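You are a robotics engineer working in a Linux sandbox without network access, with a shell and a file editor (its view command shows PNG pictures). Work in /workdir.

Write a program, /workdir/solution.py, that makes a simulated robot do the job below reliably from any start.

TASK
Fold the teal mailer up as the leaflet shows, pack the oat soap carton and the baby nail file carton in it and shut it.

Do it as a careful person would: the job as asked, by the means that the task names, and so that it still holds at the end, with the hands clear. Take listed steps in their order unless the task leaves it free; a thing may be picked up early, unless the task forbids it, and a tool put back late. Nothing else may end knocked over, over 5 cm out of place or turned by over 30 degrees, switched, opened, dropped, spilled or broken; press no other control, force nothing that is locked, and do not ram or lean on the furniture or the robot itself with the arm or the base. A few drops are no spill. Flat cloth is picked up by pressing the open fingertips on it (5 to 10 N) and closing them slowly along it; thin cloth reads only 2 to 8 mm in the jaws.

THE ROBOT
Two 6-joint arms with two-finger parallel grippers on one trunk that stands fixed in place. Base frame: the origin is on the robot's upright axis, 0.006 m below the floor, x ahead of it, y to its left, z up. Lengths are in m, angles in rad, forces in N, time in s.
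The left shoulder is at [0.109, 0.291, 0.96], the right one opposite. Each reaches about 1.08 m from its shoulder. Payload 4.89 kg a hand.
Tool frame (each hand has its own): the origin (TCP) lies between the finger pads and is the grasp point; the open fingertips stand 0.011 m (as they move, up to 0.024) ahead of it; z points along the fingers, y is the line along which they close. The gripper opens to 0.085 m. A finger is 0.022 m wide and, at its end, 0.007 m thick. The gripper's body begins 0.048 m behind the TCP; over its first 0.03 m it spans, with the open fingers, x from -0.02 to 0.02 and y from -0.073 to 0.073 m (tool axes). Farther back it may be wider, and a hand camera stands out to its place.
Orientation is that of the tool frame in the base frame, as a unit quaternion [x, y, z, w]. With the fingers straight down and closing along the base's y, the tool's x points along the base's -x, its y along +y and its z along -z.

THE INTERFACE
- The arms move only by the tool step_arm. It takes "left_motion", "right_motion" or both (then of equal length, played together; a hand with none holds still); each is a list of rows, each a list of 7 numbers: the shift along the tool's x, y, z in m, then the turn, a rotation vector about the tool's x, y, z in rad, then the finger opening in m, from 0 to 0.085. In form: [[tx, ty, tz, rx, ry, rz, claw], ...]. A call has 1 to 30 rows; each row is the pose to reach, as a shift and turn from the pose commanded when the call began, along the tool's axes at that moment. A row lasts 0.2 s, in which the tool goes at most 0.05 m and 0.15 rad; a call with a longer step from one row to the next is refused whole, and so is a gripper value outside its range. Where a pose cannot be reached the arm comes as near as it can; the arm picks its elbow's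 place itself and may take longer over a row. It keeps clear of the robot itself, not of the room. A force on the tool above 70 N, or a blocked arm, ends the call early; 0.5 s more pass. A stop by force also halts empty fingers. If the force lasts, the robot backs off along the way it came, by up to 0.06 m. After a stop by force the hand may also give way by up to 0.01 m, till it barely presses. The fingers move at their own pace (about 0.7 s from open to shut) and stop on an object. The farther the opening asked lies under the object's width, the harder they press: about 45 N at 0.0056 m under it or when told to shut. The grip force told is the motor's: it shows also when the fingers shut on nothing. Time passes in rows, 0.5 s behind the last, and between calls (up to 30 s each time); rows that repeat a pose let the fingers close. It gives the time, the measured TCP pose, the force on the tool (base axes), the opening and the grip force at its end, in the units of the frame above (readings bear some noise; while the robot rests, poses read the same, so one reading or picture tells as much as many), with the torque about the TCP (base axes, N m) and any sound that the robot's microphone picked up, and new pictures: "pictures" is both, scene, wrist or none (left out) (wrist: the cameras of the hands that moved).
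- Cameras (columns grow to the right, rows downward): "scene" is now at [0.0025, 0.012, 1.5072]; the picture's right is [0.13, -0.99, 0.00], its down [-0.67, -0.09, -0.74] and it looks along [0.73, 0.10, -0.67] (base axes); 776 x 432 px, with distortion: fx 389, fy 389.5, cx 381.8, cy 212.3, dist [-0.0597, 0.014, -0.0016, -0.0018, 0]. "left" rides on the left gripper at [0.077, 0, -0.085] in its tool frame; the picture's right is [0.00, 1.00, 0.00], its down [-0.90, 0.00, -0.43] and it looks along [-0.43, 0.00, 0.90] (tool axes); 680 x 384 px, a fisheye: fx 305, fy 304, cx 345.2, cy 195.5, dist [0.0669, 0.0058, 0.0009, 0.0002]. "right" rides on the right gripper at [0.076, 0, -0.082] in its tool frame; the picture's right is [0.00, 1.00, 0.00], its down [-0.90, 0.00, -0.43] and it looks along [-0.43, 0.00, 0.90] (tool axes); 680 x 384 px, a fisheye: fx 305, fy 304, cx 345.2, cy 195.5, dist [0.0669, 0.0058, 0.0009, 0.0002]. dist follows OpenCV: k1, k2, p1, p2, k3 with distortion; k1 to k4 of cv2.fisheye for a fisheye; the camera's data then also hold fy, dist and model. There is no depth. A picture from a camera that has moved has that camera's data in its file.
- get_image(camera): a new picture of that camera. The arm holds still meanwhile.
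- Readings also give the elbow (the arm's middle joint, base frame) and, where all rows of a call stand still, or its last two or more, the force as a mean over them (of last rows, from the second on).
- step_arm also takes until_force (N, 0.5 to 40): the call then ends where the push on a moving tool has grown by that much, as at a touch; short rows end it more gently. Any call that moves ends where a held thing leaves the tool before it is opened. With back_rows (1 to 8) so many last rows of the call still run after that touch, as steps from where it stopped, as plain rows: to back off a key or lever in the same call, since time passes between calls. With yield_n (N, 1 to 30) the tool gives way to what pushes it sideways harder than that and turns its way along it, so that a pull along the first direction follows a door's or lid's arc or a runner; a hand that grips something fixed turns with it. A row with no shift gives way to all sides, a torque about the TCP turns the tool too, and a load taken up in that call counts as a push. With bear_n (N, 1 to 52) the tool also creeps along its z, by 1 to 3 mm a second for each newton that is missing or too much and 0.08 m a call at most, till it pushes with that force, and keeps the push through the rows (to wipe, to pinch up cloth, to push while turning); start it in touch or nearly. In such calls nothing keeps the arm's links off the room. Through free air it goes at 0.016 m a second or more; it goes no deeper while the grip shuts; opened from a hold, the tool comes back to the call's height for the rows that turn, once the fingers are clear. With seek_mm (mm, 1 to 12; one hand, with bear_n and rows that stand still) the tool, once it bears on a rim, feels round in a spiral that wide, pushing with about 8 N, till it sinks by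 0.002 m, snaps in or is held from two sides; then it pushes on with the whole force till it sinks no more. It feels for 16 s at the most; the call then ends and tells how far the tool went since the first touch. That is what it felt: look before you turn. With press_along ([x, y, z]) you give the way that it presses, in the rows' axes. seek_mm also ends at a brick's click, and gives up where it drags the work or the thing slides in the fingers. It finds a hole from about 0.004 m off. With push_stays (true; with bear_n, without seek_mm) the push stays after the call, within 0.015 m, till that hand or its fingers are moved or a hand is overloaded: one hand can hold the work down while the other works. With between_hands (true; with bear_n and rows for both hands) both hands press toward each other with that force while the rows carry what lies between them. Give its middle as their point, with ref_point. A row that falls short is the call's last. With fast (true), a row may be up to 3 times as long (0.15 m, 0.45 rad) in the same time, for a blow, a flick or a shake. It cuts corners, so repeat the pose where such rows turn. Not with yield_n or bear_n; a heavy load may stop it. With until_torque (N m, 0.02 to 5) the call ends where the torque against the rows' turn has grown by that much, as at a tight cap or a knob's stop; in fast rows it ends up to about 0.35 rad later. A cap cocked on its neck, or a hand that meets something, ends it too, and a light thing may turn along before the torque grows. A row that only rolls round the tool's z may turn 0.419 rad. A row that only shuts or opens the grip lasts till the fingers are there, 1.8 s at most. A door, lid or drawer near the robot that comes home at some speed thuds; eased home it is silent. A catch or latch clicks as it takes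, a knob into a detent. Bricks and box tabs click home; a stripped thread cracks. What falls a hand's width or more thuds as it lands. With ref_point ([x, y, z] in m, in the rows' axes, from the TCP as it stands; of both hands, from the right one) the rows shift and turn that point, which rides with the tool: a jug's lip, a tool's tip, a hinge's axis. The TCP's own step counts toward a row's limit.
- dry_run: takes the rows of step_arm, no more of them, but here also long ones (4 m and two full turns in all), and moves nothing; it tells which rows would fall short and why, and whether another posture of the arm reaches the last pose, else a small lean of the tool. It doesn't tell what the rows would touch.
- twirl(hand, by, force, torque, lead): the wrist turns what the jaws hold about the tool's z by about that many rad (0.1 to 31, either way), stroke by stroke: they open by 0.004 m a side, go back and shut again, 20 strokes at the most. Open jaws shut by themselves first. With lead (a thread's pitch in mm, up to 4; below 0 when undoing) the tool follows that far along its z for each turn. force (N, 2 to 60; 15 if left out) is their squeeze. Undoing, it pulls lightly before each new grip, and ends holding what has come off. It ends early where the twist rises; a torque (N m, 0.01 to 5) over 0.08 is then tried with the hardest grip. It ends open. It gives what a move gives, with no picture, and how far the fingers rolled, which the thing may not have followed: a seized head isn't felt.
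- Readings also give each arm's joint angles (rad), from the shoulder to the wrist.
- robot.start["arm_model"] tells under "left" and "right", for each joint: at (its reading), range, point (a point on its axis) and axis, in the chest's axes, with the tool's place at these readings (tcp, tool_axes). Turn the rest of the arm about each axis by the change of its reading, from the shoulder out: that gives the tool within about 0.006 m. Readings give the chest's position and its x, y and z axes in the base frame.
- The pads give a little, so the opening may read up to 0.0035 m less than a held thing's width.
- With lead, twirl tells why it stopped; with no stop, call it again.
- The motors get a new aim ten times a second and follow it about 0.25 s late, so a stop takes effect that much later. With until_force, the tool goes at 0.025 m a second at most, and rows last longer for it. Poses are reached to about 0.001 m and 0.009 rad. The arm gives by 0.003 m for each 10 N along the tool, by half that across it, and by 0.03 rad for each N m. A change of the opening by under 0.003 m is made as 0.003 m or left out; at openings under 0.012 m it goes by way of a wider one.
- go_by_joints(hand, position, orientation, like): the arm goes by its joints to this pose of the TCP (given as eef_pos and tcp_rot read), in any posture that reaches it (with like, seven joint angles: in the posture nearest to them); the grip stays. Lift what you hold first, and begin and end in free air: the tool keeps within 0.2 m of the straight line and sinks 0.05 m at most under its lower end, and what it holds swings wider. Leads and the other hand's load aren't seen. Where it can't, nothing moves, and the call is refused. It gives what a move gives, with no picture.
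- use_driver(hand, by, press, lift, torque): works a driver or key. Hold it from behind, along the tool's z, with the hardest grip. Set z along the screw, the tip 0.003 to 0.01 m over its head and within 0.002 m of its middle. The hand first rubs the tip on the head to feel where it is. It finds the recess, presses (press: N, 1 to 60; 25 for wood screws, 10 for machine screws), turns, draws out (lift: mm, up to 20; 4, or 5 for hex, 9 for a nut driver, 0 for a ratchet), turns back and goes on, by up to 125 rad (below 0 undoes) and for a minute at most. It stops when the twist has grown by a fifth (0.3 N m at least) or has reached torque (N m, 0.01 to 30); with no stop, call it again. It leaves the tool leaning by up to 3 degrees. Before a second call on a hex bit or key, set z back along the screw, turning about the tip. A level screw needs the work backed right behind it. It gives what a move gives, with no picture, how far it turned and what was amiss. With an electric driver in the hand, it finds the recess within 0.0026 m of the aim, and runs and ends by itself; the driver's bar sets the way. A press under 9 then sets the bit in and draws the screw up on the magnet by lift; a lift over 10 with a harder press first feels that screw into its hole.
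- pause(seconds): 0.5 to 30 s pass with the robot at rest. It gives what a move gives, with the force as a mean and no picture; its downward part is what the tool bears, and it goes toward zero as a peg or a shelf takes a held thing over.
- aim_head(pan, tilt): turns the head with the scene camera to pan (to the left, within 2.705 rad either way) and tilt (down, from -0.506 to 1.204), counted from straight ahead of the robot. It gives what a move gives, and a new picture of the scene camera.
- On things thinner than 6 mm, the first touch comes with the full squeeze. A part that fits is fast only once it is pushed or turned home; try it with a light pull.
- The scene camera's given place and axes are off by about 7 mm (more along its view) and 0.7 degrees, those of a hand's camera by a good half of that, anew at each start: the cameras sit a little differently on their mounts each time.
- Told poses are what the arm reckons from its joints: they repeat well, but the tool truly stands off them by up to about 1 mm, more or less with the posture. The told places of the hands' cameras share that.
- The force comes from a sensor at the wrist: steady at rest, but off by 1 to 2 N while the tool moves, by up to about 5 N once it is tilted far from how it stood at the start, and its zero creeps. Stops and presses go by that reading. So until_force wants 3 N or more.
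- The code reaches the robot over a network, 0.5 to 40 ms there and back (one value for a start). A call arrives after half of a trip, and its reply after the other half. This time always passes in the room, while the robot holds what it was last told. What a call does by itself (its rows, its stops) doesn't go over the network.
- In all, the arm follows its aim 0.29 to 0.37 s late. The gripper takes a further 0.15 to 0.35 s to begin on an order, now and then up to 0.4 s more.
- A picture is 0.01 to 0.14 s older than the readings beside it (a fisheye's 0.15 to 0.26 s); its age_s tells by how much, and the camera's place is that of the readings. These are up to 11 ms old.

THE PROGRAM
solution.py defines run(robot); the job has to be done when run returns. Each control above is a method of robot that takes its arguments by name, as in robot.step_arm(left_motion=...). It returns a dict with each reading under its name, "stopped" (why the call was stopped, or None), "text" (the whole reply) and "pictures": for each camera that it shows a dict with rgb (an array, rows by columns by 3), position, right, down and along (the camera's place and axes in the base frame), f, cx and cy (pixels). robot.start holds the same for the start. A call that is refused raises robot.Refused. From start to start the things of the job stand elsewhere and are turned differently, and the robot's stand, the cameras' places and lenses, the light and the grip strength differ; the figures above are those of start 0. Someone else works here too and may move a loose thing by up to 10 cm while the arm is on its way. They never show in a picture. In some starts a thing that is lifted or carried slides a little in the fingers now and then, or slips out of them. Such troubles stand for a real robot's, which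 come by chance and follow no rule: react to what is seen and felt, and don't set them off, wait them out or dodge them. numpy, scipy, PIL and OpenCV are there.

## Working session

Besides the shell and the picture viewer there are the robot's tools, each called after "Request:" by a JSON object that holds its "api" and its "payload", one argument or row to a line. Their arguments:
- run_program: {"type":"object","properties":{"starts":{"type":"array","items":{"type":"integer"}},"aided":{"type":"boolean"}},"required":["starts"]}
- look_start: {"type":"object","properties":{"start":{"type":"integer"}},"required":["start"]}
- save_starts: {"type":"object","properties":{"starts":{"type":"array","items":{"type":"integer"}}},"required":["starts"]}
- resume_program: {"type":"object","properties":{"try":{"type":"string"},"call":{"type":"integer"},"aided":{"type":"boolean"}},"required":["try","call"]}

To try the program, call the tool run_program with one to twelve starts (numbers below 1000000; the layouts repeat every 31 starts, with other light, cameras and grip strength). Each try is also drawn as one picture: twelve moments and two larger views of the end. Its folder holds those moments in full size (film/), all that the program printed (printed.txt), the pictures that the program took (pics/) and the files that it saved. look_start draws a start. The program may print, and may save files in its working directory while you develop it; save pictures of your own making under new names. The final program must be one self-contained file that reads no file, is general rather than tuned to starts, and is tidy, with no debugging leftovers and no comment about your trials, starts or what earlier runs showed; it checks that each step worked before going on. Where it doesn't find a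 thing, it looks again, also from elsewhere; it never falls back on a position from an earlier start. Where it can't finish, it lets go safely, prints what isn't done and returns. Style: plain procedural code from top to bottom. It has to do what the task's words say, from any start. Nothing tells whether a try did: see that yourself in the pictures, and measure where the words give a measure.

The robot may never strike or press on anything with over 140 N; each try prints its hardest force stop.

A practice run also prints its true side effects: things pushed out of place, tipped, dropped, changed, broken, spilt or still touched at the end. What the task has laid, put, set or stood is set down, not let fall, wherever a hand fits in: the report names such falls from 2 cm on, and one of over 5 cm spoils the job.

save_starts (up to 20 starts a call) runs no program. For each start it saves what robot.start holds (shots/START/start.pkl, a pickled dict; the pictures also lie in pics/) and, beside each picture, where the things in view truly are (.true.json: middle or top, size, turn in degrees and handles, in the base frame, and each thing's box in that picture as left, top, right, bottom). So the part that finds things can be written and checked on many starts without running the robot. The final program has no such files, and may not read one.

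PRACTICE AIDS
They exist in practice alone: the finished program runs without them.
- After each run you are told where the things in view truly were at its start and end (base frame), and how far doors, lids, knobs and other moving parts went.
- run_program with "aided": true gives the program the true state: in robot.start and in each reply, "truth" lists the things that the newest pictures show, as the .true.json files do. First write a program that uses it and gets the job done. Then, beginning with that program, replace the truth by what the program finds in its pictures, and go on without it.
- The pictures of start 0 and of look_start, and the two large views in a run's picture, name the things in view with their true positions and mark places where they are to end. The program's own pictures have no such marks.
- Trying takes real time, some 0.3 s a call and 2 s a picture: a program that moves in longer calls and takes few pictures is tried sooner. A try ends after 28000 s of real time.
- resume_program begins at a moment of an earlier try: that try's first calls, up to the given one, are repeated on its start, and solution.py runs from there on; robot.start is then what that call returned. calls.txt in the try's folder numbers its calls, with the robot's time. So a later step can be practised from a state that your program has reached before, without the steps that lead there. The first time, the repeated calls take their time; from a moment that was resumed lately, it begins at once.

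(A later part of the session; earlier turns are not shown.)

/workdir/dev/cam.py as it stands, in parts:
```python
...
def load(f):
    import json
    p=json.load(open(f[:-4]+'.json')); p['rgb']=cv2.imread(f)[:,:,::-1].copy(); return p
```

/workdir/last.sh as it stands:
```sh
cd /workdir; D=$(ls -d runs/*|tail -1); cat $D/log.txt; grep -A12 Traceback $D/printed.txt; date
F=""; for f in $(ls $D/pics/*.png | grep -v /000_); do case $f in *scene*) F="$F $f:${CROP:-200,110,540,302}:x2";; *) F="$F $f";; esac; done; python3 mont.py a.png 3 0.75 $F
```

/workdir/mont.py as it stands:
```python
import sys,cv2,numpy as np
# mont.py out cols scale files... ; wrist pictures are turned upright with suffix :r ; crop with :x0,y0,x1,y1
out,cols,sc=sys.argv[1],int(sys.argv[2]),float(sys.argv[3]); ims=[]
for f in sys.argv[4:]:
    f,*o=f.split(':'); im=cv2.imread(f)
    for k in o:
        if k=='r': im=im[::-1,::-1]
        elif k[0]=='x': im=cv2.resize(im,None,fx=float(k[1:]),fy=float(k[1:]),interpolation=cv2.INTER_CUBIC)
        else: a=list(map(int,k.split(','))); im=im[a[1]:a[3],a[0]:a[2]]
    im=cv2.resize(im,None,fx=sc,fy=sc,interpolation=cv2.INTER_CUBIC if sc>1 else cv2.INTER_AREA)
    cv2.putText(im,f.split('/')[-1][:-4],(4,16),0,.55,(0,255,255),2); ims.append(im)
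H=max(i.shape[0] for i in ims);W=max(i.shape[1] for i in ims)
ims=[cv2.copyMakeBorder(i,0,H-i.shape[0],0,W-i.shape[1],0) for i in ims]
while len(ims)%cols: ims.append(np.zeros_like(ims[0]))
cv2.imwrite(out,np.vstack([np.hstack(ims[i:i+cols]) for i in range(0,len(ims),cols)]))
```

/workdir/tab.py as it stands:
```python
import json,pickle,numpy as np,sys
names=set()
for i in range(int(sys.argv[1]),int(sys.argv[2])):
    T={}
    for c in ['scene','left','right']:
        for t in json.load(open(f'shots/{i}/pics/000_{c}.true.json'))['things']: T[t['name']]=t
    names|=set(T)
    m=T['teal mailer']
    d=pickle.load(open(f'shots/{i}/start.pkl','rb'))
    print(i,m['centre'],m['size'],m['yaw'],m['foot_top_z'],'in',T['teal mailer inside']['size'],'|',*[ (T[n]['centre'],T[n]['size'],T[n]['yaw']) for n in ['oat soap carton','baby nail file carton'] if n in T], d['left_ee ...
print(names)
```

Request:
{"api": "run_program", "payload": {
  "starts": [17],
  "aided": true
}}

```text
start 17: the program ran to its end; ended at 140 s after 100 calls; force stops 0; side effects: gift box is still touched; gift box front is still touched; gift box back is still touched; picture: runs/016_start17/film.png
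truly, at the start (base frame, m): teal mailer middle [0.696, 0.079, 0.747], turned -92.0 degrees; oat soap carton middle [0.836, -0.267, 0.759], turned 30.0 degrees; teal mailer inside top [0.7, 0.079, 0.748], turned -92.0 degrees; baby nail file carton middle [0.916, -0.221, 0.758], turned 30.0 degrees; teal mailer left inner wall middle [0.702, 0.273, 0.747], turned to -0.0 degrees (shut 90.0, open 0.0); teal mailer left wall top middle [0.701, 0.238, 0.747], turned to -0.0 degrees (shut 90.0, open 0.0); teal mailer left outer wall middle [0.7, 0.204, 0.747], turned to 0.0 degrees (shut 90.0, open 0.0); teal mailer left front ear middle [0.613, 0.196, 0.747], turned to -0.0 degrees (shut 90.0, open 0.0); teal mailer left back ear middle [0.786, 0.191, 0.747], turned to 0.0 degrees (shut 90.0, open 0.0); teal mailer front wall middle [0.608, 0.081, 0.747], turned to -0.0 degrees (shut 90.0, open 0.0); teal mailer right inner wall middle [0.69, -0.115, 0.747], turned to -0.0 degrees (shut 90.0, open 0.0); teal mailer right front ear middle [0.606, -0.034, 0.747], turned to -0.0 degrees (shut 90.0, open 0.0); teal mailer left lid wing middle [0.874, 0.178, 0.747], turned to 0.0 degrees (shut 90.0, open 0.0); teal mailer back wall middle [0.784, 0.076, 0.747], turned to -0.0 degrees (shut 90.0, open 0.0); teal mailer right wall top middle [0.691, -0.081, 0.747], turned to -0.0 degrees (shut 90.0, open 0.0); teal mailer right outer wall middle [0.692, -0.046, 0.747], turned to 0.0 degrees (shut 90.0, open 0.0)
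truly, at the end (base frame, m): teal mailer middle [0.698, 0.078, 0.747], turned -91.0 degrees; oat soap carton middle [0.836, -0.267, 0.759], turned 30.0 degrees; teal mailer inside top [0.702, 0.078, 0.748], turned -91.0 degrees; baby nail file carton middle [0.916, -0.221, 0.758], turned 30.0 degrees; teal mailer back wall middle [0.786, 0.076, 0.747], turned to -0.0 degrees (shut 90.0, open 0.0); teal mailer front wall middle [0.611, 0.08, 0.752], turned to 8.5 degrees (shut 90.0, open 0.0); teal mailer right front ear middle [0.609, -0.035, 0.751], turned to 0.0 degrees (shut 90.0, open 0.0); teal mailer lid middle [0.873, 0.074, 0.747], turned to 0.0 degrees (shut 90.0, open 0.0); teal mailer left back ear middle [0.788, 0.191, 0.747], turned to 0.0 degrees (shut 90.0, open 0.0); teal mailer right back ear middle [0.782, -0.039, 0.747], turned to 0.0 degrees (shut 90.0, open 0.0); teal mailer left outer wall middle [0.701, 0.203, 0.747], turned to 0.0 degrees (shut 90.0, open 0.0); teal mailer right outer wall middle [0.695, -0.047, 0.747], turned to 0.0 degrees (shut 90.0, open 0.0); teal mailer left lid wing middle [0.875, 0.18, 0.747], turned to 0.0 degrees (shut 90.0, open 0.0); teal mailer right lid wing middle [0.871, -0.031, 0.747], turned to 0.0 degrees (shut 90.0, open 0.0); teal mailer left front ear middle [0.615, 0.195, 0.751], turned to 0.0 degrees (shut 90.0, open 0.0); teal mailer left wall top middle [0.702, 0.238, 0.747], turned to -0.0 degrees (shut 90.0, open 0.0)
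truly, parts that move: teal mailer left inner wall turns from 90 (shut) to 0 (open) degrees: -0 at the start, -0 to -0 on the way, -0 at the end; teal mailer left wall top turns from 90 (shut) to 0 (open) degrees: -0 at the start, -0 to -0 on the way, -0 at the end; teal mailer left outer wall turns from 90 (shut) to 0 (open) degrees: 0 at the start, 0 to 0 on the way, 0 at the end; teal mailer left front ear turns from 90 (shut) to 0 (open) degrees: -0 at the start, -0 to -0 on the way, 0 at the end; teal mailer left back ear turns from 90 (shut) to 0 (open) degrees: 0 at the start, 0 to 0 on the way, 0 at the end; teal mailer front wall turns from 90 (shut) to 0 (open) degrees: -0 at the start, -0 to 10 on the way, 8.5 at the end; teal mailer right inner wall turns from 90 (shut) to 0 (open) degrees: -0 at the start, -0 to -0 on the way, -0 at the end; teal mailer right front ear turns from 90 (shut) to 0 (open) degrees: -0 at the start, -0 to -0 on the way, 0 at the end
```

```bash
bash /workdir/last.sh
```

```text
0 2.5 0 z0 1.5 [  35.1 -119.1    1.4] [ 0.6 -6.3  1.1] [-0.9 -7.3 -3.4] -0.0 9.5
0 4 0 z0 1.5 [  34.8 -118.8    1.4] [  3.8 -10.1   1. ] [  2.1 -10.   -3.1] -0.0 8.9
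0 6 0 z0 1.5 [  34.6 -118.4    1.6] [  1.1 -14.2   3. ] [  1.8 -13.4  -3.3] 0.0 8.5
0 2.5 0.7 z0 1.6 [  35.  -119.1    2.1] [ 0.8 -6.4 -1.3] [ 2.5 -5.8 -4.2] -0.0 9.5
0 4 0.7 z0 1.4 [  34.5 -118.9    1.7] [-0.2 -8.6  1.7] [ -0.5 -10.3  -2.9] 0.0 9.4
0 6 0.7 z0 1.5 [  35.3 -119.     1.9] [  3.3 -14.5   1.5] [  2.6 -15.   -2.8] 0.0 9.0
0 4 1.4 z0 1.5 [  35.2 -118.5    2.4] [ 1.  -9.2 -2. ] [ 0.  -9.2 -4.1] -0.0 9.8
0 4 -0.7 z0 1.5 [  34.8 -118.8    1.5] [  0.9 -11.6   2.6] [  0.  -11.8  -3.5] 0.0 8.6
10 2.5 0 z0 0.9 [  34.8 -119.1    0.9] [ 1.7 -6.4  0.9] [-0.1 -6.8 -3.1] -0.0 9.2
10 4 0 z0 1.0 [  34.7 -119.1    0.5] [  0.8 -11.2   2.1] [ -0.4 -11.2  -3.8] 0.0 9.1
10 6 0 z0 0.8 [  35.7 -118.9    0.8] [  2.6 -15.7   4.3] [  1.8 -15.3  -1.8] -0.0 8.1
10 2.5 0.7 z0 0.9 [  34.4 -118.9    1.3] [ 0.1 -4.9 -2. ] [-0.1 -5.4 -3.8] -0.0 9.3
10 4 0.7 z0 0.9 [  34.8 -118.8    1.2] [ 2.4 -8.6 -0.2] [ 2.2 -8.8 -3.5] 0.0 9.1
10 6 0.7 z0 0.8 [  34.8 -118.8    1.3] [  1.4 -13.9   0.5] [  0.5 -13.7  -2.8] 0.0 9.3
10 4 1.4 z0 0.7 [  34.5 -118.7    1.8] [-0.6 -9.4 -0.6] [-0.8 -0.5 -2.2] -0.0 0.5
10 4 -0.7 z0 0.9 [  34.5 -119.7    0.9] [ -0.5 -11.3   3. ] [ -1.2 -12.7  -2.1] 0.5 8.4
22 2.5 0 z0 0.2 [  34.6 -119.6    0.3] [ 1.  -6.5  0.1] [ 1.7 -6.8 -4.1] -0.0 9.2
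22 4 0 z0 0.1 [  34.7 -119.5    0.2] [  4.5 -11.8   2.3] [  3.9 -10.7  -3.7] 0.0 8.4
22 6 0 z0 0.3 [  34.9 -119.3    0.1] [  1.8 -17.6   3.2] [  1.3 -16.8  -2.1] 0.0 8.4
22 2.5 0.7 z0 0.2 [  34.6 -119.3    0.6] [ 1.9 -6.5  0.5] [ 1.3 -6.8 -2.8] -0.0 10.0
22 4 0.7 z0 0.2 [  34.5 -119.1    0.7] [  1.2 -12.5   1. ] [  0.7 -11.7  -4.1] -0.0 9.4
22 6 0.7 z0 0.1 [  34.8 -118.9    0.5] [  4.9 -15.4   2.1] [  4.1 -15.3  -2.2] -0.0 9.2
22 4 1.4 z0 0.2 [  34.5 -118.9    1.1] [ 1.2 -8.2 -1.4] [ 0.5  1.4 -2.5] -0.0 0.2
22 4 -0.7 z0 0.1 [  34.8 -119.     0.1] [ 1.  -9.9  1.4] [ 0.1 -8.7 -3.6] 0.2 8.5
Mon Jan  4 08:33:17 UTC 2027
```

```bash
cd /workdir && ls && cat dev/lib.py
```

```text
a.png
dev
geo.py
last.sh
m0.png
m1.png
mont.py
pics
runs
shots
solution.py
start0
tab.py
import numpy as np
from scipy.spatial.transform import Rotation as Ro, Slerp
np.set_printoptions(precision=1,suppress=True,linewidth=200)
L,R='left','right'
class S: pass
def unit(v): v=np.asarray(v,float); return v/np.linalg.norm(v)
def init(robot):
    S.robot=robot; S.r=robot.start; S.cmd={}; S.gap={}; S.n=0; S.T={}
    for h in (L,R): S.cmd[h]=meas(h); S.gap[h]=float(np.clip(S.r[h+'_finger_gap'],0,.085)); S.gap[h]*=S.gap[h]>.001
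    note(S.r)
def note(r):
    S.r=r; S.new=[]
    for t in (r.get('truth') or []):
        if isinstance(t,dict): S.T[t['name']]=t; S.new.append(t['name'])
def meas(h): return np.array(S.r[h+'_eef_pos']),Ro.from_quat(S.r[h+'_tcp_rot'])
def setM(c,yaw): S.o=np.array(c,float); S.M=Ro.from_euler('z',yaw,degrees=True)
def tip_ahead(g):
    a=np.arcsin((g/2-.0051)/.0572); return .024-.0572*(1-np.cos(a))*.935
def ori(z,x):
    z=unit(z); x=np.asarray(x,float); x=unit(x-z*(x@z)); return Ro.from_matrix(np.c_[x,np.cross(z,x),z])
def rot(ax,a): return Ro.from_euler(ax,a,degrees=True)
def P(p,Rm,g=0,at=(0,0,0)):
    """pose: tool point `at` (mm, from the middle between the finger ends) at p (mm, M frame)"""
    Rw=S.M*Rm; return (S.o+S.M.apply(np.array(p)/1000)-Rw.apply(np.array(at)/1000+[0,0,tip_ahead(g/1000)]),Rw,g/1000)
def where(h,at=(0,0,0),cmd=False):
    p,Rw=S.cmd[h] if cmd else meas(h)
    return S.M.inv().apply(p+Rw.apply(np.array(at)/1000+[0,0,tip_ahead(max(0,S.r[h+'_finger_gap']))])-S.o)*1000
def force(h): return S.M.inv().apply(S.r.get(h+'_mean force',S.r[h+'_force']))
def angles(): return ' '.join(f"{''.join(w[0] for w in n.split()[2:])}={S.T[n]['now']:.0f}" for n in sorted(set(S.new)) if abs(S.T[n].get('now',0))>=1)
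def log(*a):
    with open('log.txt','a') as f: print(*a,file=f)
def report(tag='',hands=(L,R)):
    r=S.r; ex=[l[:130] for l in r['text'].split('\n') if (l.split(':')[0] not in r or 'sound' in l or l.startswith('stopped') or 'hear' in l) and 'as much as was asked' not in l and not l.startswith('pic')]
    m=''
    if 'teal mailer' in S.new:
        t=S.T['teal mailer']; m=f"M{S.M.inv().apply(t['centre']-S.o)*1000} {t['yaw']} {t['tilt']}"
    if m==getattr(S,'lastm',0): m=''
    else: S.lastm=m
    log(S.n,tag,*[f"{h[0]}{where(h)} F{force(h)} g{r[h+'_finger_gap']*1000:.1f}".replace('  ',' ').replace('[ ','[') for h in hands],'STOP' if r['stopped'] else '',*ex,angles(),m)
def move(left=None,right=None,step=40,turn=.13,hold=0,tag='',**kw):
    W={h:(w if isinstance(w,list) else [w]) for h,w in ((L,left),(R,right)) if w is not None}
    n=max(map(len,W.values())); path={h:[] for h in W}; last={h:S.cmd[h]+(S.gap[h],) for h in W}
    for i in range(n):
        nx={h:W[h][min(i,len(W[h])-1)] for h in W}
        k=max(int(np.ceil(max(np.linalg.norm(nx[h][0]-last[h][0])*1000/step,(last[h][1].inv()*nx[h][1]).magnitude()/turn,1e-6))) for h in W)
        for h in W:
            a,b=last[h],nx[h]; rv=(a[1].inv()*b[1]).as_rotvec()
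            ta=a[0]+a[1].apply([0,0,.024]); tb=b[0]+b[1].apply([0,0,.024])
            for j in range(1,k+1):
                Rj=a[1]*Ro.from_rotvec(rv*j/k); path[h].append((ta+(tb-ta)*j/k-Rj.apply([0,0,.024]),Rj,b[2]))
        last=nx
    for h in W: path[h]+=[path[h][-1]]*hold
    N=len(path[h]); pics=kw.pop('pictures',None)
    for i in range(0,N,30):
        a={}
        for h in W:
            p0,R0=S.cmd[h]; a[h+'_motion']=[[*map(float,R0.inv().apply(p-p0)),*map(float,(R0.inv()*Rr).as_rotvec()),float(g)] for p,Rr,g in path[h][i:i+30]]
        if pics and (i+30>=N or 'until_force' in kw): a['pictures']=pics
        note(S.robot.step_arm(**a,**kw)); S.n+=1
        odd=S.r['stopped'] or 'bear_n' in kw or 'out of reach' in S.r['text']
        for h in W:
            e=path[h][i:i+30][-1]; S.gap[h]=e[2]; S.cmd[h]=meas(h) if odd else e[:2]
        if S.r['stopped']: break
    report(tag,W); return S.r
def shift(h,d,g=None):
    p,Rw=S.cmd[h]; return (p+S.M.apply(np.array(d)/1000),Rw,S.gap[h] if g is None else g/1000)
def look(c='scene',tag=''):
    r=S.robot.get_image(camera=c); S.n+=1; old=S.r; note(r); S.r={**old,**r}; log(S.n,tag,angles()); return r['pictures'][c]

def press(h,n,rows=8,d=(0,0,-1)):
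    a=S.cmd[h][1].inv().apply(S.M.apply(unit(d)))
    note(S.robot.step_arm(**{h+'_motion':[[0,0,0,0,0,0,S.gap[h]]]*rows},bear_n=n,push_stays=True,press_along=[*map(float,a)])); S.n+=1
    S.cmd[h]=meas(h); report('press',[h])
def along(h,d): return [*map(float,S.cmd[h][1].inv().apply(S.M.apply(unit(d))))]
def trueM():
    t=S.T['teal mailer']; setM([*t['centre'][:2],S.o[2]],t['yaw'])
def release(h,d=(0,0,35)):
    move(**{h:shift(h,d)},step=20,hold=2,tag='release'); S.cmd[h]=meas(h)
```

```bash
cd /workdir && cat dev/steps.py && cat dev/kin.py && cat dev/cam.py && cat solution.py && cat last.sh && ls runs
```

```text
from lib import *
D=ori([0,0,-1],[0,-1,0])
sind=lambda a:np.sin(np.radians(a)); cosd=lambda a:np.cos(np.radians(a))
def mv(h,w,**k): return move(**{h:w},**k)
def hold(h,p,Rm,g,n=35,z0=25):
    mv(h,[P([*p,110],Rm,g),P([*p,z0],Rm,g)])
    mv(h,P([*p,-10],Rm,g),step=4,until_force=4); press(h,n)
def park(h): s=1 if h==R else -1; return P([s*210,-90,190],rot('y',s*25)*D,40)
def front():
    RL=rot('y',-45)*ori([0,0,-1],[-1,0,0]); RR=rot('y',10)*D; at=(-11,-7,0); X=35
    move(P([10,65,110],RL,70),P([X,-127,60],RR,0,at),pictures='scene')
    hold(L,[10,65],RL,70)
    mv(R,P([X,-127,12],RR,0,at)); mv(R,P([X,-127,-10],RR,0,at),step=4,until_force=4)
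    z=where(R,at)[2]+.5; log('z',z)
    mv(R,P([X,-117,z],RR,0,at),step=3,hold=1)
    def on(a,r,k=10): return P([X,-56.5-r*cosd(a)-1.5*sind(a),z+1.5+r*sind(a)-1.5*cosd(a)],rot('y',k)*D,0,at)
    mv(R,[on(a,60.5-a/15) for a in range(3,46,3)],tag='45')
    mv(R,[on(a,max(48,57.5-(a-45)/3),min(20,10+(a-45)/3)) for a in range(52,137,7)],hold=20,tag='136')
    mv(R,[on(a,50,20) for a in range(125,55,-15)]+[P([X,-100,120],RR,0,at)],tag='rel')
    release(L)
def back():
    RH=rot('x',25)*D; g=82; at=(0,g/2,0); R0=rot('y',-4)*D; Y=186
    move([P([-60,120,120],R0,g),P([-145,Y,40],R0,g,at)],P([60,-60,130],RH,70))
    hold(R,[20,-30],RH,70)
    mv(L,P([-145,Y,12],R0,g,at)); mv(L,P([-145,Y,-10],R0,g,at),step=4,until_force=4,pictures='wrist')
    z=where(L,at)[2]+.5; log('z',z)
    mv(L,P([-133,Y,z],R0,g,at),step=3,hold=1)
    def on(a,r): return P([-81.7-r*cosd(a)-1.5*sind(a),Y,z+1.5+r*sind(a)-1.5*cosd(a)],R0,g,at)
    mv(L,[on(a,51.3-a/15) for a in range(3,61,3)],tag='60',pictures='wrist')
    def fork(th,w,yaw,g,r=24,y=Y,lid=0):
        Rw=rot('y',w); Rt=Rw*rot('z',-yaw)*rot('y',-90)*D
        p=np.array([-81.7,y-119.5,0])+Rw.apply([-r,0,-3.5])
        Rl=rot('x',th+lid)
        return P(np.array([0,56.5,1.5])+rot('x',th).apply([0,63,0])+Rl.apply(p),Rl*Rt,g,(0,g/2,0))
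    mv(L,[fork(0,55,0,g,48),fork(0,55,0,g),fork(0,55,0,40),fork(0,55,0,7)],step=8,hold=2,tag='fork',pictures='wrist')
    mv(L,[fork(t,55-t,t*.8,7,y=Y-t*.3) for t in range(5,46,5)],tag='45',pictures='scene')
    mv(L,[fork(t,max(0,55-t),36,7,y=Y-13.5) for t in range(52,95,7)],tag='94',pictures='scene')
    mv(L,[fork(t,0,36,7,y=Y-13.5,lid=-(t-94)*.6) for t in range(101,137,7)],hold=20,tag='136',pictures='scene'); report('',[R])
    mv(L,[fork(t,0,36,7,y=Y-13.5,lid=min(0,-(t-94)*.6)) for t in range(129,75,-7)],tag='80')
    mv(L,[fork(78,0,36,30,y=Y-13.5)]*3+[fork(78,0,36,30,r=90,y=Y+30)],tag='rel',pictures='both')
import numpy as np
def ik(h,p,Rw):
    s=1 if h=='left' else -1; B=np.array([.06,.42*s,.96]); M=Rw.as_matrix(); z=M[:,2]
    W=p-.242*z; d=W-B; a=np.arctan2(d[1],d[0])+s*np.arcsin(.127/np.hypot(d[0],d[1]))
    f=np.array([np.cos(a),np.sin(a),0]); n=np.array([-f[1],f[0],0]); a5=np.cross(z,n); sing=np.linalg.norm(a5); a5/=sing
    P5=W-.1*a5; P4=P5+s*.127*n; e=P4-B; D=np.linalg.norm(e)
    q2=np.arctan2(e@f,e[2])-np.arccos(np.clip((.425**2+D*D-.392**2)/(2*.425*D),-1,1))
    E=B+.425*(np.sin(q2)*f+[0,0,np.cos(q2)])
    q7=np.arctan2(np.cross(-a5,M[:,0])@z,-a5@M[:,0])
    return dict(D=D,sing=np.degrees(np.arcsin(min(1,sing))),q7=np.degrees(q7),W=W,P5=P5,P4=P4,E=E,a5=a5,n=n)
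import numpy as np, cv2
def cam_K(p): return np.array([[p['f'],0,p['cx']],[0,p.get('fy',p['f']),p['cy']],[0,0,1.]])
def cam_R(p): return np.array([p['right'],p['down'],p['along']],float)
def project(p,P):
    P=np.asarray(P,float); c=(P.reshape(-1,3)-p['position'])@cam_R(p).T
    d=np.asarray(p['dist'],float)
    if p['model']=='fisheye':
        r=np.hypot(c[:,0],c[:,1])+1e-12; t=np.arctan2(r,c[:,2]); t2=t*t
        s=t*(1+t2*(d[0]+t2*(d[1]+t2*(d[2]+t2*d[3]))))/r; x,y=c[:,0]*s,c[:,1]*s
    else:
        x,y=c[:,0]/c[:,2],c[:,1]/c[:,2]; r2=x*x+y*y; k=1+r2*(d[0]+r2*(d[1]+r2*d[4]))
        x,y=x*k+2*d[2]*x*y+d[3]*(r2+2*x*x), y*k+d[2]*(r2+2*y*y)+2*d[3]*x*y
    return np.stack([x*p['f']+p['cx'],y*p['fy']+p['cy']],-1).reshape(P.shape[:-1]+(2,))
def rays(p,uv):
    uv=np.asarray(uv,float).reshape(-1,1,2); d=np.asarray(p['dist'],float)
    n=cv2.fisheye.undistortPoints(uv,cam_K(p),d) if p['model']=='fisheye' else cv2.undistortPoints(uv,cam_K(p),d)
    n=np.c_[n.reshape(-1,2),np.ones(len(uv))]@cam_R(p)
    return n/np.linalg.norm(n,axis=1)[:,None]
def on_plane(p,uv,z):
    r=rays(p,uv); o=np.asarray(p['position']); return o+r*((z-o[2])/r[:,2])[:,None]
def load(f):
    import json
    p=json.load(open(f[:-4]+'.json')); p['rgb']=cv2.imread(f)[:,:,::-1].copy(); return p
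import sys; sys.path.insert(0,'/workdir/dev')
from steps import *
import lib
def run(robot):
    init(robot)
    setM([0.696,0.079,0.745],-92)
    lib.report=lambda *a:0; fw=lambda:S.T['teal mailer front wall']['now']
    RL=rot('y',-45)*ori([0,0,-1],[-1,0,0]); at=(-11,-7,0); X=35
    move(P([10,65,110],RL,70),P([X,-127,60],D,0,at),pictures='scene')
    hold(L,[10,65],RL,70,40)
    for lean in (0,10,22):
      for dy,dz in ((2.5,0),(4,0),(6,0),(2.5,.7),(4,.7),(6,.7),(4,1.4),(4,-.7)):
        RR=rot('y',lean)*D; trueM()
        mv(R,[shift(R,[0,-15,0]),P([X,-125,7],RR,0,at)]); mv(R,P([X,-125,-10],RR,0,at),step=4,until_force=4)
        z0=where(R,at)[2]; z=z0+dz; f0=force(R); a0=fw()
        mv(R,P([X,-119+dy,z],RR,0,at),step=3,hold=1); f1=force(R)-f0; w=where(R,at)
        def on(a,r): return P([X,-56.5-r*cosd(a)-1.5*sind(a),z+1.5+r*sind(a)-1.5*cosd(a)],RR,0,at)
        mv(R,[on(a,62.5-dy-a/15) for a in range(3,13,3)])
        log(lean,dy,dz,f'z0 {z0:.1f}',w,f1,force(R)-f0,a0,fw())
cd /workdir; D=$(ls -d runs/*|tail -1); cat $D/log.txt; grep -A12 Traceback $D/printed.txt; date
F=""; for f in $(ls $D/pics/*.png | grep -v /000_); do case $f in *scene*) F="$F $f:${CROP:-200,110,540,302}:x2";; *) F="$F $f";; esac; done; python3 mont.py a.png 3 0.75 $F
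003_start0
004_start17
005_start17
006_start17
007_start17
008_start17
009_start17
010_start17
011_start17
012_start17
013_start17
014_start17
015_start17
016_start17
```

View /workdir/start0/pics/000_scene.png

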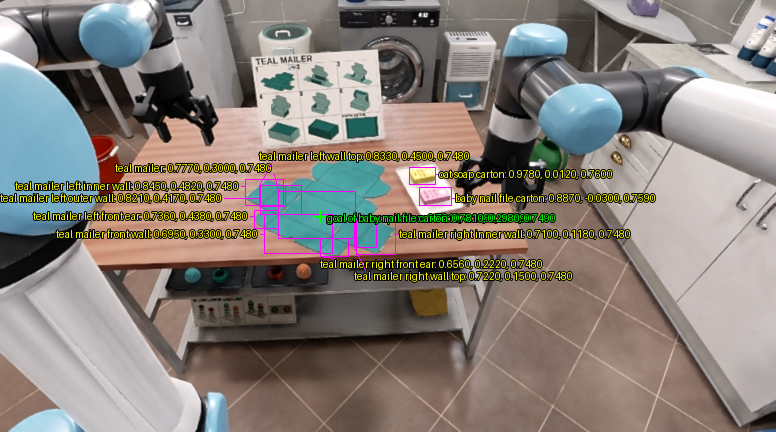

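```bash
cd /workdir && ls shots/17 shots/17/pics runs/015_start17 runs/015_start17/pics runs/015_start17/film; python3 -c "
import json
for t in json.load(open('shots/17/pics/000_scene.true.json')): print(t)
"; python3 tab.py 0 31
```

```text
runs/015_start17:
calls.txt
film
film.png
log.txt
pics
printed.txt
solution.py

runs/015_start17/film:
00_0s.png
01_3s.png
02_9s.png
03_24s.png
04_33s.png
05_39s.png
06_44s.png
07_53s.png
08_56s.png
09_65s.png
10_69s.png
11_69s.png

runs/015_start17/pics:
000_left.json
000_left.png
000_right.json
000_right.png
000_scene.json
000_scene.png
001_scene.json
001_scene.png
023_left.json
023_left.png
026_left.json
026_left.png
027_left.json
027_left.png
029_scene.json
029_scene.png
030_scene.json
030_scene.png
031_scene.json
031_scene.png
033_left.json
033_left.png
033_scene.json
033_scene.png

shots/17:
pics
start.pkl

shots/17/pics:
000_left.json
000_left.png
000_left.true.json
000_right.json
000_right.png
000_right.true.json
000_scene.json
000_scene.png
000_scene.true.json
time_s
things
0 [0.777, 0.3, 0.748] [0.186, 0.113, 0.003] -110.0 [0.746, 0.749] in [0.142, 0.086] | ([0.978, 0.012, 0.76], [0.047, 0.071, 0.021], -155.0) ([0.887, -0.03, 0.759], [0.044, 0.082, 0.019], -155.0) [0.6092, 0.485, 1.0868] [0.5472, -0.1197, 1.046]
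1 [0.728, -0.158, 0.734] [0.186, 0.113, 0.003] -135.0 [0.732, 0.735] in [0.142, 0.086] | ([0.726, -0.555, 0.747], [0.053, 0.08, 0.022], 90.0) ([0.726, -0.466, 0.745], [0.042, 0.079, 0.018], 90.0) [0.5604, -0.0058, 1.0214] [0.4971, -0.4723, 0.9941]
2 [0.698, 0.174, 0.75] [0.186, 0.113, 0.003] -65.0 [0.749, 0.752] in [0.142, 0.086] | ([0.667, -0.31, 0.763], [0.048, 0.072, 0.021], -38.0) ([0.739, -0.366, 0.761], [0.044, 0.083, 0.018], -38.0) [0.6666, 0.2324, 0.9877] [0.6064, -0.2346, 1.0293]
3 [0.747, 0.231, 0.733] [0.186, 0.113, 0.003] -110.0 [0.731, 0.734] in [0.142, 0.086] | ([0.854, -0.111, 0.746], [0.048, 0.072, 0.02], -39.0) ([0.932, -0.175, 0.745], [0.046, 0.086, 0.019], -39.0) [0.646, 0.3751, 0.9667] [0.4173, -0.578, 0.9661]
4 [0.656, 0.315, 0.734] [0.186, 0.113, 0.003] -77.0 [0.733, 0.736] in [0.142, 0.086] | ([0.824, -0.005, 0.747], [0.047, 0.071, 0.021], -129.0) ([0.766, -0.076, 0.745], [0.043, 0.081, 0.017], -129.0) [0.5791, 0.3486, 0.981] [0.5548, -0.081, 1.0158]
5 [0.609, 0.355, 0.748] [0.186, 0.113, 0.003] -38.0 [0.747, 0.75] in [0.142, 0.086] | ([0.732, 0.027, 0.761], [0.049, 0.074, 0.021], -41.0) ([0.802, -0.034, 0.761], [0.042, 0.079, 0.019], -41.0) [0.5403, 0.4317, 1.0791] [0.5604, -0.0047, 1.0843]
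6 [0.717, 0.089, 0.748] [0.186, 0.113, 0.003] -115.0 [0.746, 0.749] in [0.142, 0.086] | ([0.658, -0.323, 0.76], [0.053, 0.079, 0.02], -40.0) ([0.73, -0.382, 0.759], [0.048, 0.091, 0.018], -40.0) [0.6262, 0.2425, 1.0191] [0.5006, -0.3355, 0.9911]
7 [0.695, 0.113, 0.744] [0.186, 0.113, 0.003] -83.0 [0.743, 0.746] in [0.142, 0.086] | ([0.799, -0.226, 0.757], [0.054, 0.081, 0.022], -106.0) ([0.772, -0.317, 0.755], [0.042, 0.079, 0.018], -106.0) [0.5262, 0.1935, 1.0233] [0.6075, -0.2348, 1.0424]
8 [0.648, 0.282, 0.738] [0.186, 0.113, 0.003] -46.0 [0.737, 0.74] in [0.142, 0.086] | ([0.864, -0.102, 0.752], [0.046, 0.069, 0.022], 56.0) ([0.922, -0.017, 0.75], [0.043, 0.082, 0.019], 56.0) [0.5113, 0.3111, 0.9879] [0.5545, -0.0819, 1.0517]
9 [0.683, 0.18, 0.744] [0.186, 0.113, 0.003] -85.0 [0.742, 0.745] in [0.142, 0.086] | ([0.685, -0.233, 0.758], [0.05, 0.075, 0.022], -19.0) ([0.779, -0.266, 0.755], [0.048, 0.091, 0.017], -19.0) [0.6345, 0.3188, 0.9997] [0.5684, -0.2281, 1.0696]
10 [0.776, 0.308, 0.744] [0.186, 0.113, 0.003] -67.0 [0.743, 0.746] in [0.142, 0.086] | ([0.872, -0.063, 0.756], [0.052, 0.078, 0.02], -90.0) ([0.871, -0.167, 0.755], [0.049, 0.092, 0.017], -90.0) [0.5612, 0.296, 1.0021] [0.6146, -0.1755, 1.0116]
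11 [0.709, -0.102, 0.736] [0.186, 0.113, 0.003] -97.0 [0.734, 0.737] in [0.142, 0.086] | ([0.619, -0.453, 0.749], [0.049, 0.074, 0.021], -7.0) ([0.712, -0.465, 0.747], [0.045, 0.086, 0.018], -7.0) [0.6235, -0.0035, 1.0092] [0.5905, -0.4668, 0.9759]
12 [0.741, -0.043, 0.739] [0.186, 0.113, 0.003] -123.0 [0.738, 0.741] in [0.142, 0.086] | ([0.7, -0.434, 0.753], [0.052, 0.078, 0.022], 70.0) ([0.734, -0.342, 0.75], [0.048, 0.09, 0.017], 70.0) [0.5558, 0.076, 1.0628] [0.5643, -0.4892, 0.977]
13 [0.708, 0.298, 0.749] [0.186, 0.113, 0.003] -90.0 [0.747, 0.75] in [0.142, 0.086] | ([0.974, 0.016, 0.761], [0.051, 0.077, 0.02], 156.0) ([0.891, 0.053, 0.76], [0.048, 0.09, 0.017], 156.0) [0.4765, 0.4213, 1.0533] [0.5532, -0.0893, 1.0689]
14 [0.747, 0.135, 0.735] [0.186, 0.113, 0.003] -112.0 [0.734, 0.737] in [0.142, 0.086] | ([0.766, -0.25, 0.749], [0.051, 0.077, 0.023], 26.0) ([0.855, -0.206, 0.746], [0.049, 0.092, 0.017], 26.0) [0.7228, 0.2545, 0.9798] [0.6028, -0.2264, 1.0297]
15 [0.642, 0.232, 0.748] [0.186, 0.113, 0.003] -120.0 [0.746, 0.749] in [0.142, 0.086] | ([0.82, -0.172, 0.76], [0.052, 0.078, 0.02], 111.0) ([0.784, -0.078, 0.759], [0.043, 0.082, 0.018], 111.0) [0.5863, 0.2815, 1.0074] [0.5226, -0.2029, 1.076]
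16 [0.673, 0.286, 0.746] [0.186, 0.113, 0.003] -51.0 [0.745, 0.748] in [0.142, 0.086] | ([0.878, -0.061, 0.759], [0.052, 0.077, 0.02], 145.0) ([0.8, -0.006, 0.758], [0.049, 0.092, 0.017], 145.0) [0.6317, 0.4657, 1.0299] [0.4265, -0.5402, 1.0979]
17 [0.696, 0.079, 0.747] [0.186, 0.113, 0.003] -92.0 [0.745, 0.748] in [0.142, 0.086] | ([0.836, -0.267, 0.759], [0.053, 0.08, 0.02], 30.0) ([0.916, -0.221, 0.758], [0.046, 0.086, 0.017], 30.0) [0.6528, 0.3012, 1.0579] [0.5139, -0.2229, 1.0878]
18 [0.695, 0.365, 0.736] [0.186, 0.113, 0.003] -64.0 [0.734, 0.737] in [0.142, 0.086] | ([0.804, -0.039, 0.748], [0.052, 0.078, 0.02], 33.0) ([0.885, 0.013, 0.747], [0.045, 0.084, 0.019], 33.0) [0.4602, 0.3794, 1.0708] [0.5601, -0.5791, 0.979]
19 [0.715, 0.195, 0.747] [0.186, 0.113, 0.003] -111.0 [0.745, 0.748] in [0.142, 0.086] | ([0.783, -0.15, 0.76], [0.049, 0.073, 0.022], -118.0) ([0.737, -0.237, 0.758], [0.043, 0.081, 0.018], -118.0) [0.6082, 0.233, 1.016] [0.5913, -0.2553, 1.0565]
20 [0.671, 0.029, 0.734] [0.186, 0.113, 0.003] -117.0 [0.732, 0.735] in [0.142, 0.086] | ([0.669, -0.31, 0.746], [0.054, 0.081, 0.02], -96.0) ([0.659, -0.402, 0.745], [0.042, 0.08, 0.017], -96.0) [0.6654, 0.1599, 1.0063] [0.5463, -0.4131, 1.0502]
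21 [0.742, 0.099, 0.744] [0.186, 0.113, 0.003] -78.0 [0.742, 0.745] in [0.142, 0.086] | ([0.724, -0.206, 0.757], [0.048, 0.072, 0.022], -34.0) ([0.798, -0.257, 0.756], [0.043, 0.081, 0.019], -34.0) [0.6837, 0.2508, 1.045] [0.6143, -0.3261, 1.0644]
22 [0.77, 0.117, 0.737] [0.186, 0.113, 0.003] -72.0 [0.736, 0.739] in [0.142, 0.086] | ([0.724, -0.279, 0.75], [0.053, 0.079, 0.022], -53.0) ([0.777, -0.35, 0.748], [0.042, 0.079, 0.017], -53.0) [0.7248, 0.2637, 0.9744] [0.5339, -0.3373, 1.023]
23 [0.719, 0.112, 0.741] [0.186, 0.113, 0.003] -72.0 [0.739, 0.742] in [0.142, 0.086] | ([0.893, -0.252, 0.754], [0.05, 0.075, 0.022], -103.0) ([0.873, -0.342, 0.752], [0.043, 0.082, 0.019], -103.0) [0.6195, 0.2021, 1.0049] [0.6225, -0.2623, 1.0133]
24 [0.665, 0.049, 0.735] [0.186, 0.113, 0.003] -56.0 [0.733, 0.736] in [0.142, 0.086] | ([0.664, -0.276, 0.747], [0.053, 0.079, 0.02], -36.0) ([0.74, -0.332, 0.746], [0.047, 0.089, 0.019], -36.0) [0.5339, 0.1709, 0.9854] [0.6749, -0.3574, 0.9968]
25 [0.625, 0.153, 0.734] [0.186, 0.113, 0.003] -66.0 [0.733, 0.736] in [0.142, 0.086] | ([0.821, -0.18, 0.748], [0.05, 0.076, 0.023], -174.0) ([0.724, -0.19, 0.746], [0.043, 0.081, 0.018], -174.0) [0.5468, 0.3053, 0.9966] [0.5395, -0.1517, 1.008]
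26 [0.789, 0.115, 0.733] [0.186, 0.113, 0.003] -43.0 [0.731, 0.734] in [0.142, 0.086] | ([0.848, -0.158, 0.746], [0.047, 0.07, 0.022], -69.0) ([0.885, -0.253, 0.744], [0.048, 0.09, 0.018], -69.0) [0.522, 0.2049, 1.0541] [0.6763, -0.2506, 0.9758]
27 [0.792, 0.249, 0.749] [0.186, 0.113, 0.003] -49.0 [0.748, 0.751] in [0.142, 0.086] | ([1.019, -0.081, 0.763], [0.047, 0.07, 0.022], 109.0) ([0.989, 0.006, 0.761], [0.045, 0.084, 0.019], 109.0) [0.5904, 0.4306, 0.9962] [0.5481, -0.1181, 1.0624]
28 [0.737, 0.194, 0.739] [0.186, 0.113, 0.003] -114.0 [0.737, 0.74] in [0.142, 0.086] | ([0.891, -0.16, 0.753], [0.049, 0.073, 0.022], -2.0) ([0.984, -0.164, 0.751], [0.045, 0.085, 0.019], -2.0) [0.6059, 0.3513, 0.9772] [0.5284, -0.1868, 1.0207]
29 [0.656, 0.2, 0.746] [0.186, 0.113, 0.003] -66.0 [0.745, 0.748] in [0.142, 0.086] | ([0.791, -0.163, 0.759], [0.05, 0.075, 0.019], -43.0) ([0.857, -0.225, 0.758], [0.047, 0.089, 0.017], -43.0) [0.6861, 0.2999, 0.9958] [0.5976, -0.2138, 1.0069]
30 [0.729, 0.426, 0.733] [0.186, 0.113, 0.003] -107.0 [0.732, 0.735] in [0.142, 0.086] | ([0.897, 0.058, 0.746], [0.047, 0.071, 0.021], 140.0) ([0.827, 0.117, 0.744], [0.046, 0.086, 0.017], 140.0) [0.4586, 0.3791, 1.0633] [0.5591, -0.0349, 1.0412]
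{'teal mailer back wall', 'teal mailer lid', 'teal mailer', 'baby nail file carton', 'teal mailer right front ear', 'gift tray', 'oat soap carton', 'teal mailer left front ear', 'teal mailer left wall top', 'teal mailer right back ear', 'teal mailer left outer wall', 'teal mailer front wall', 'teal mailer right inner wall', 'teal mailer inside', 'teal mailer tuck flap', 'teal mailer right lid wing', 'teal mailer left lid wing', 'teal mailer left back ear', 'teal mailer left inner wall', 'teal mailer right wall top', 'teal mailer right outer wall'}
```

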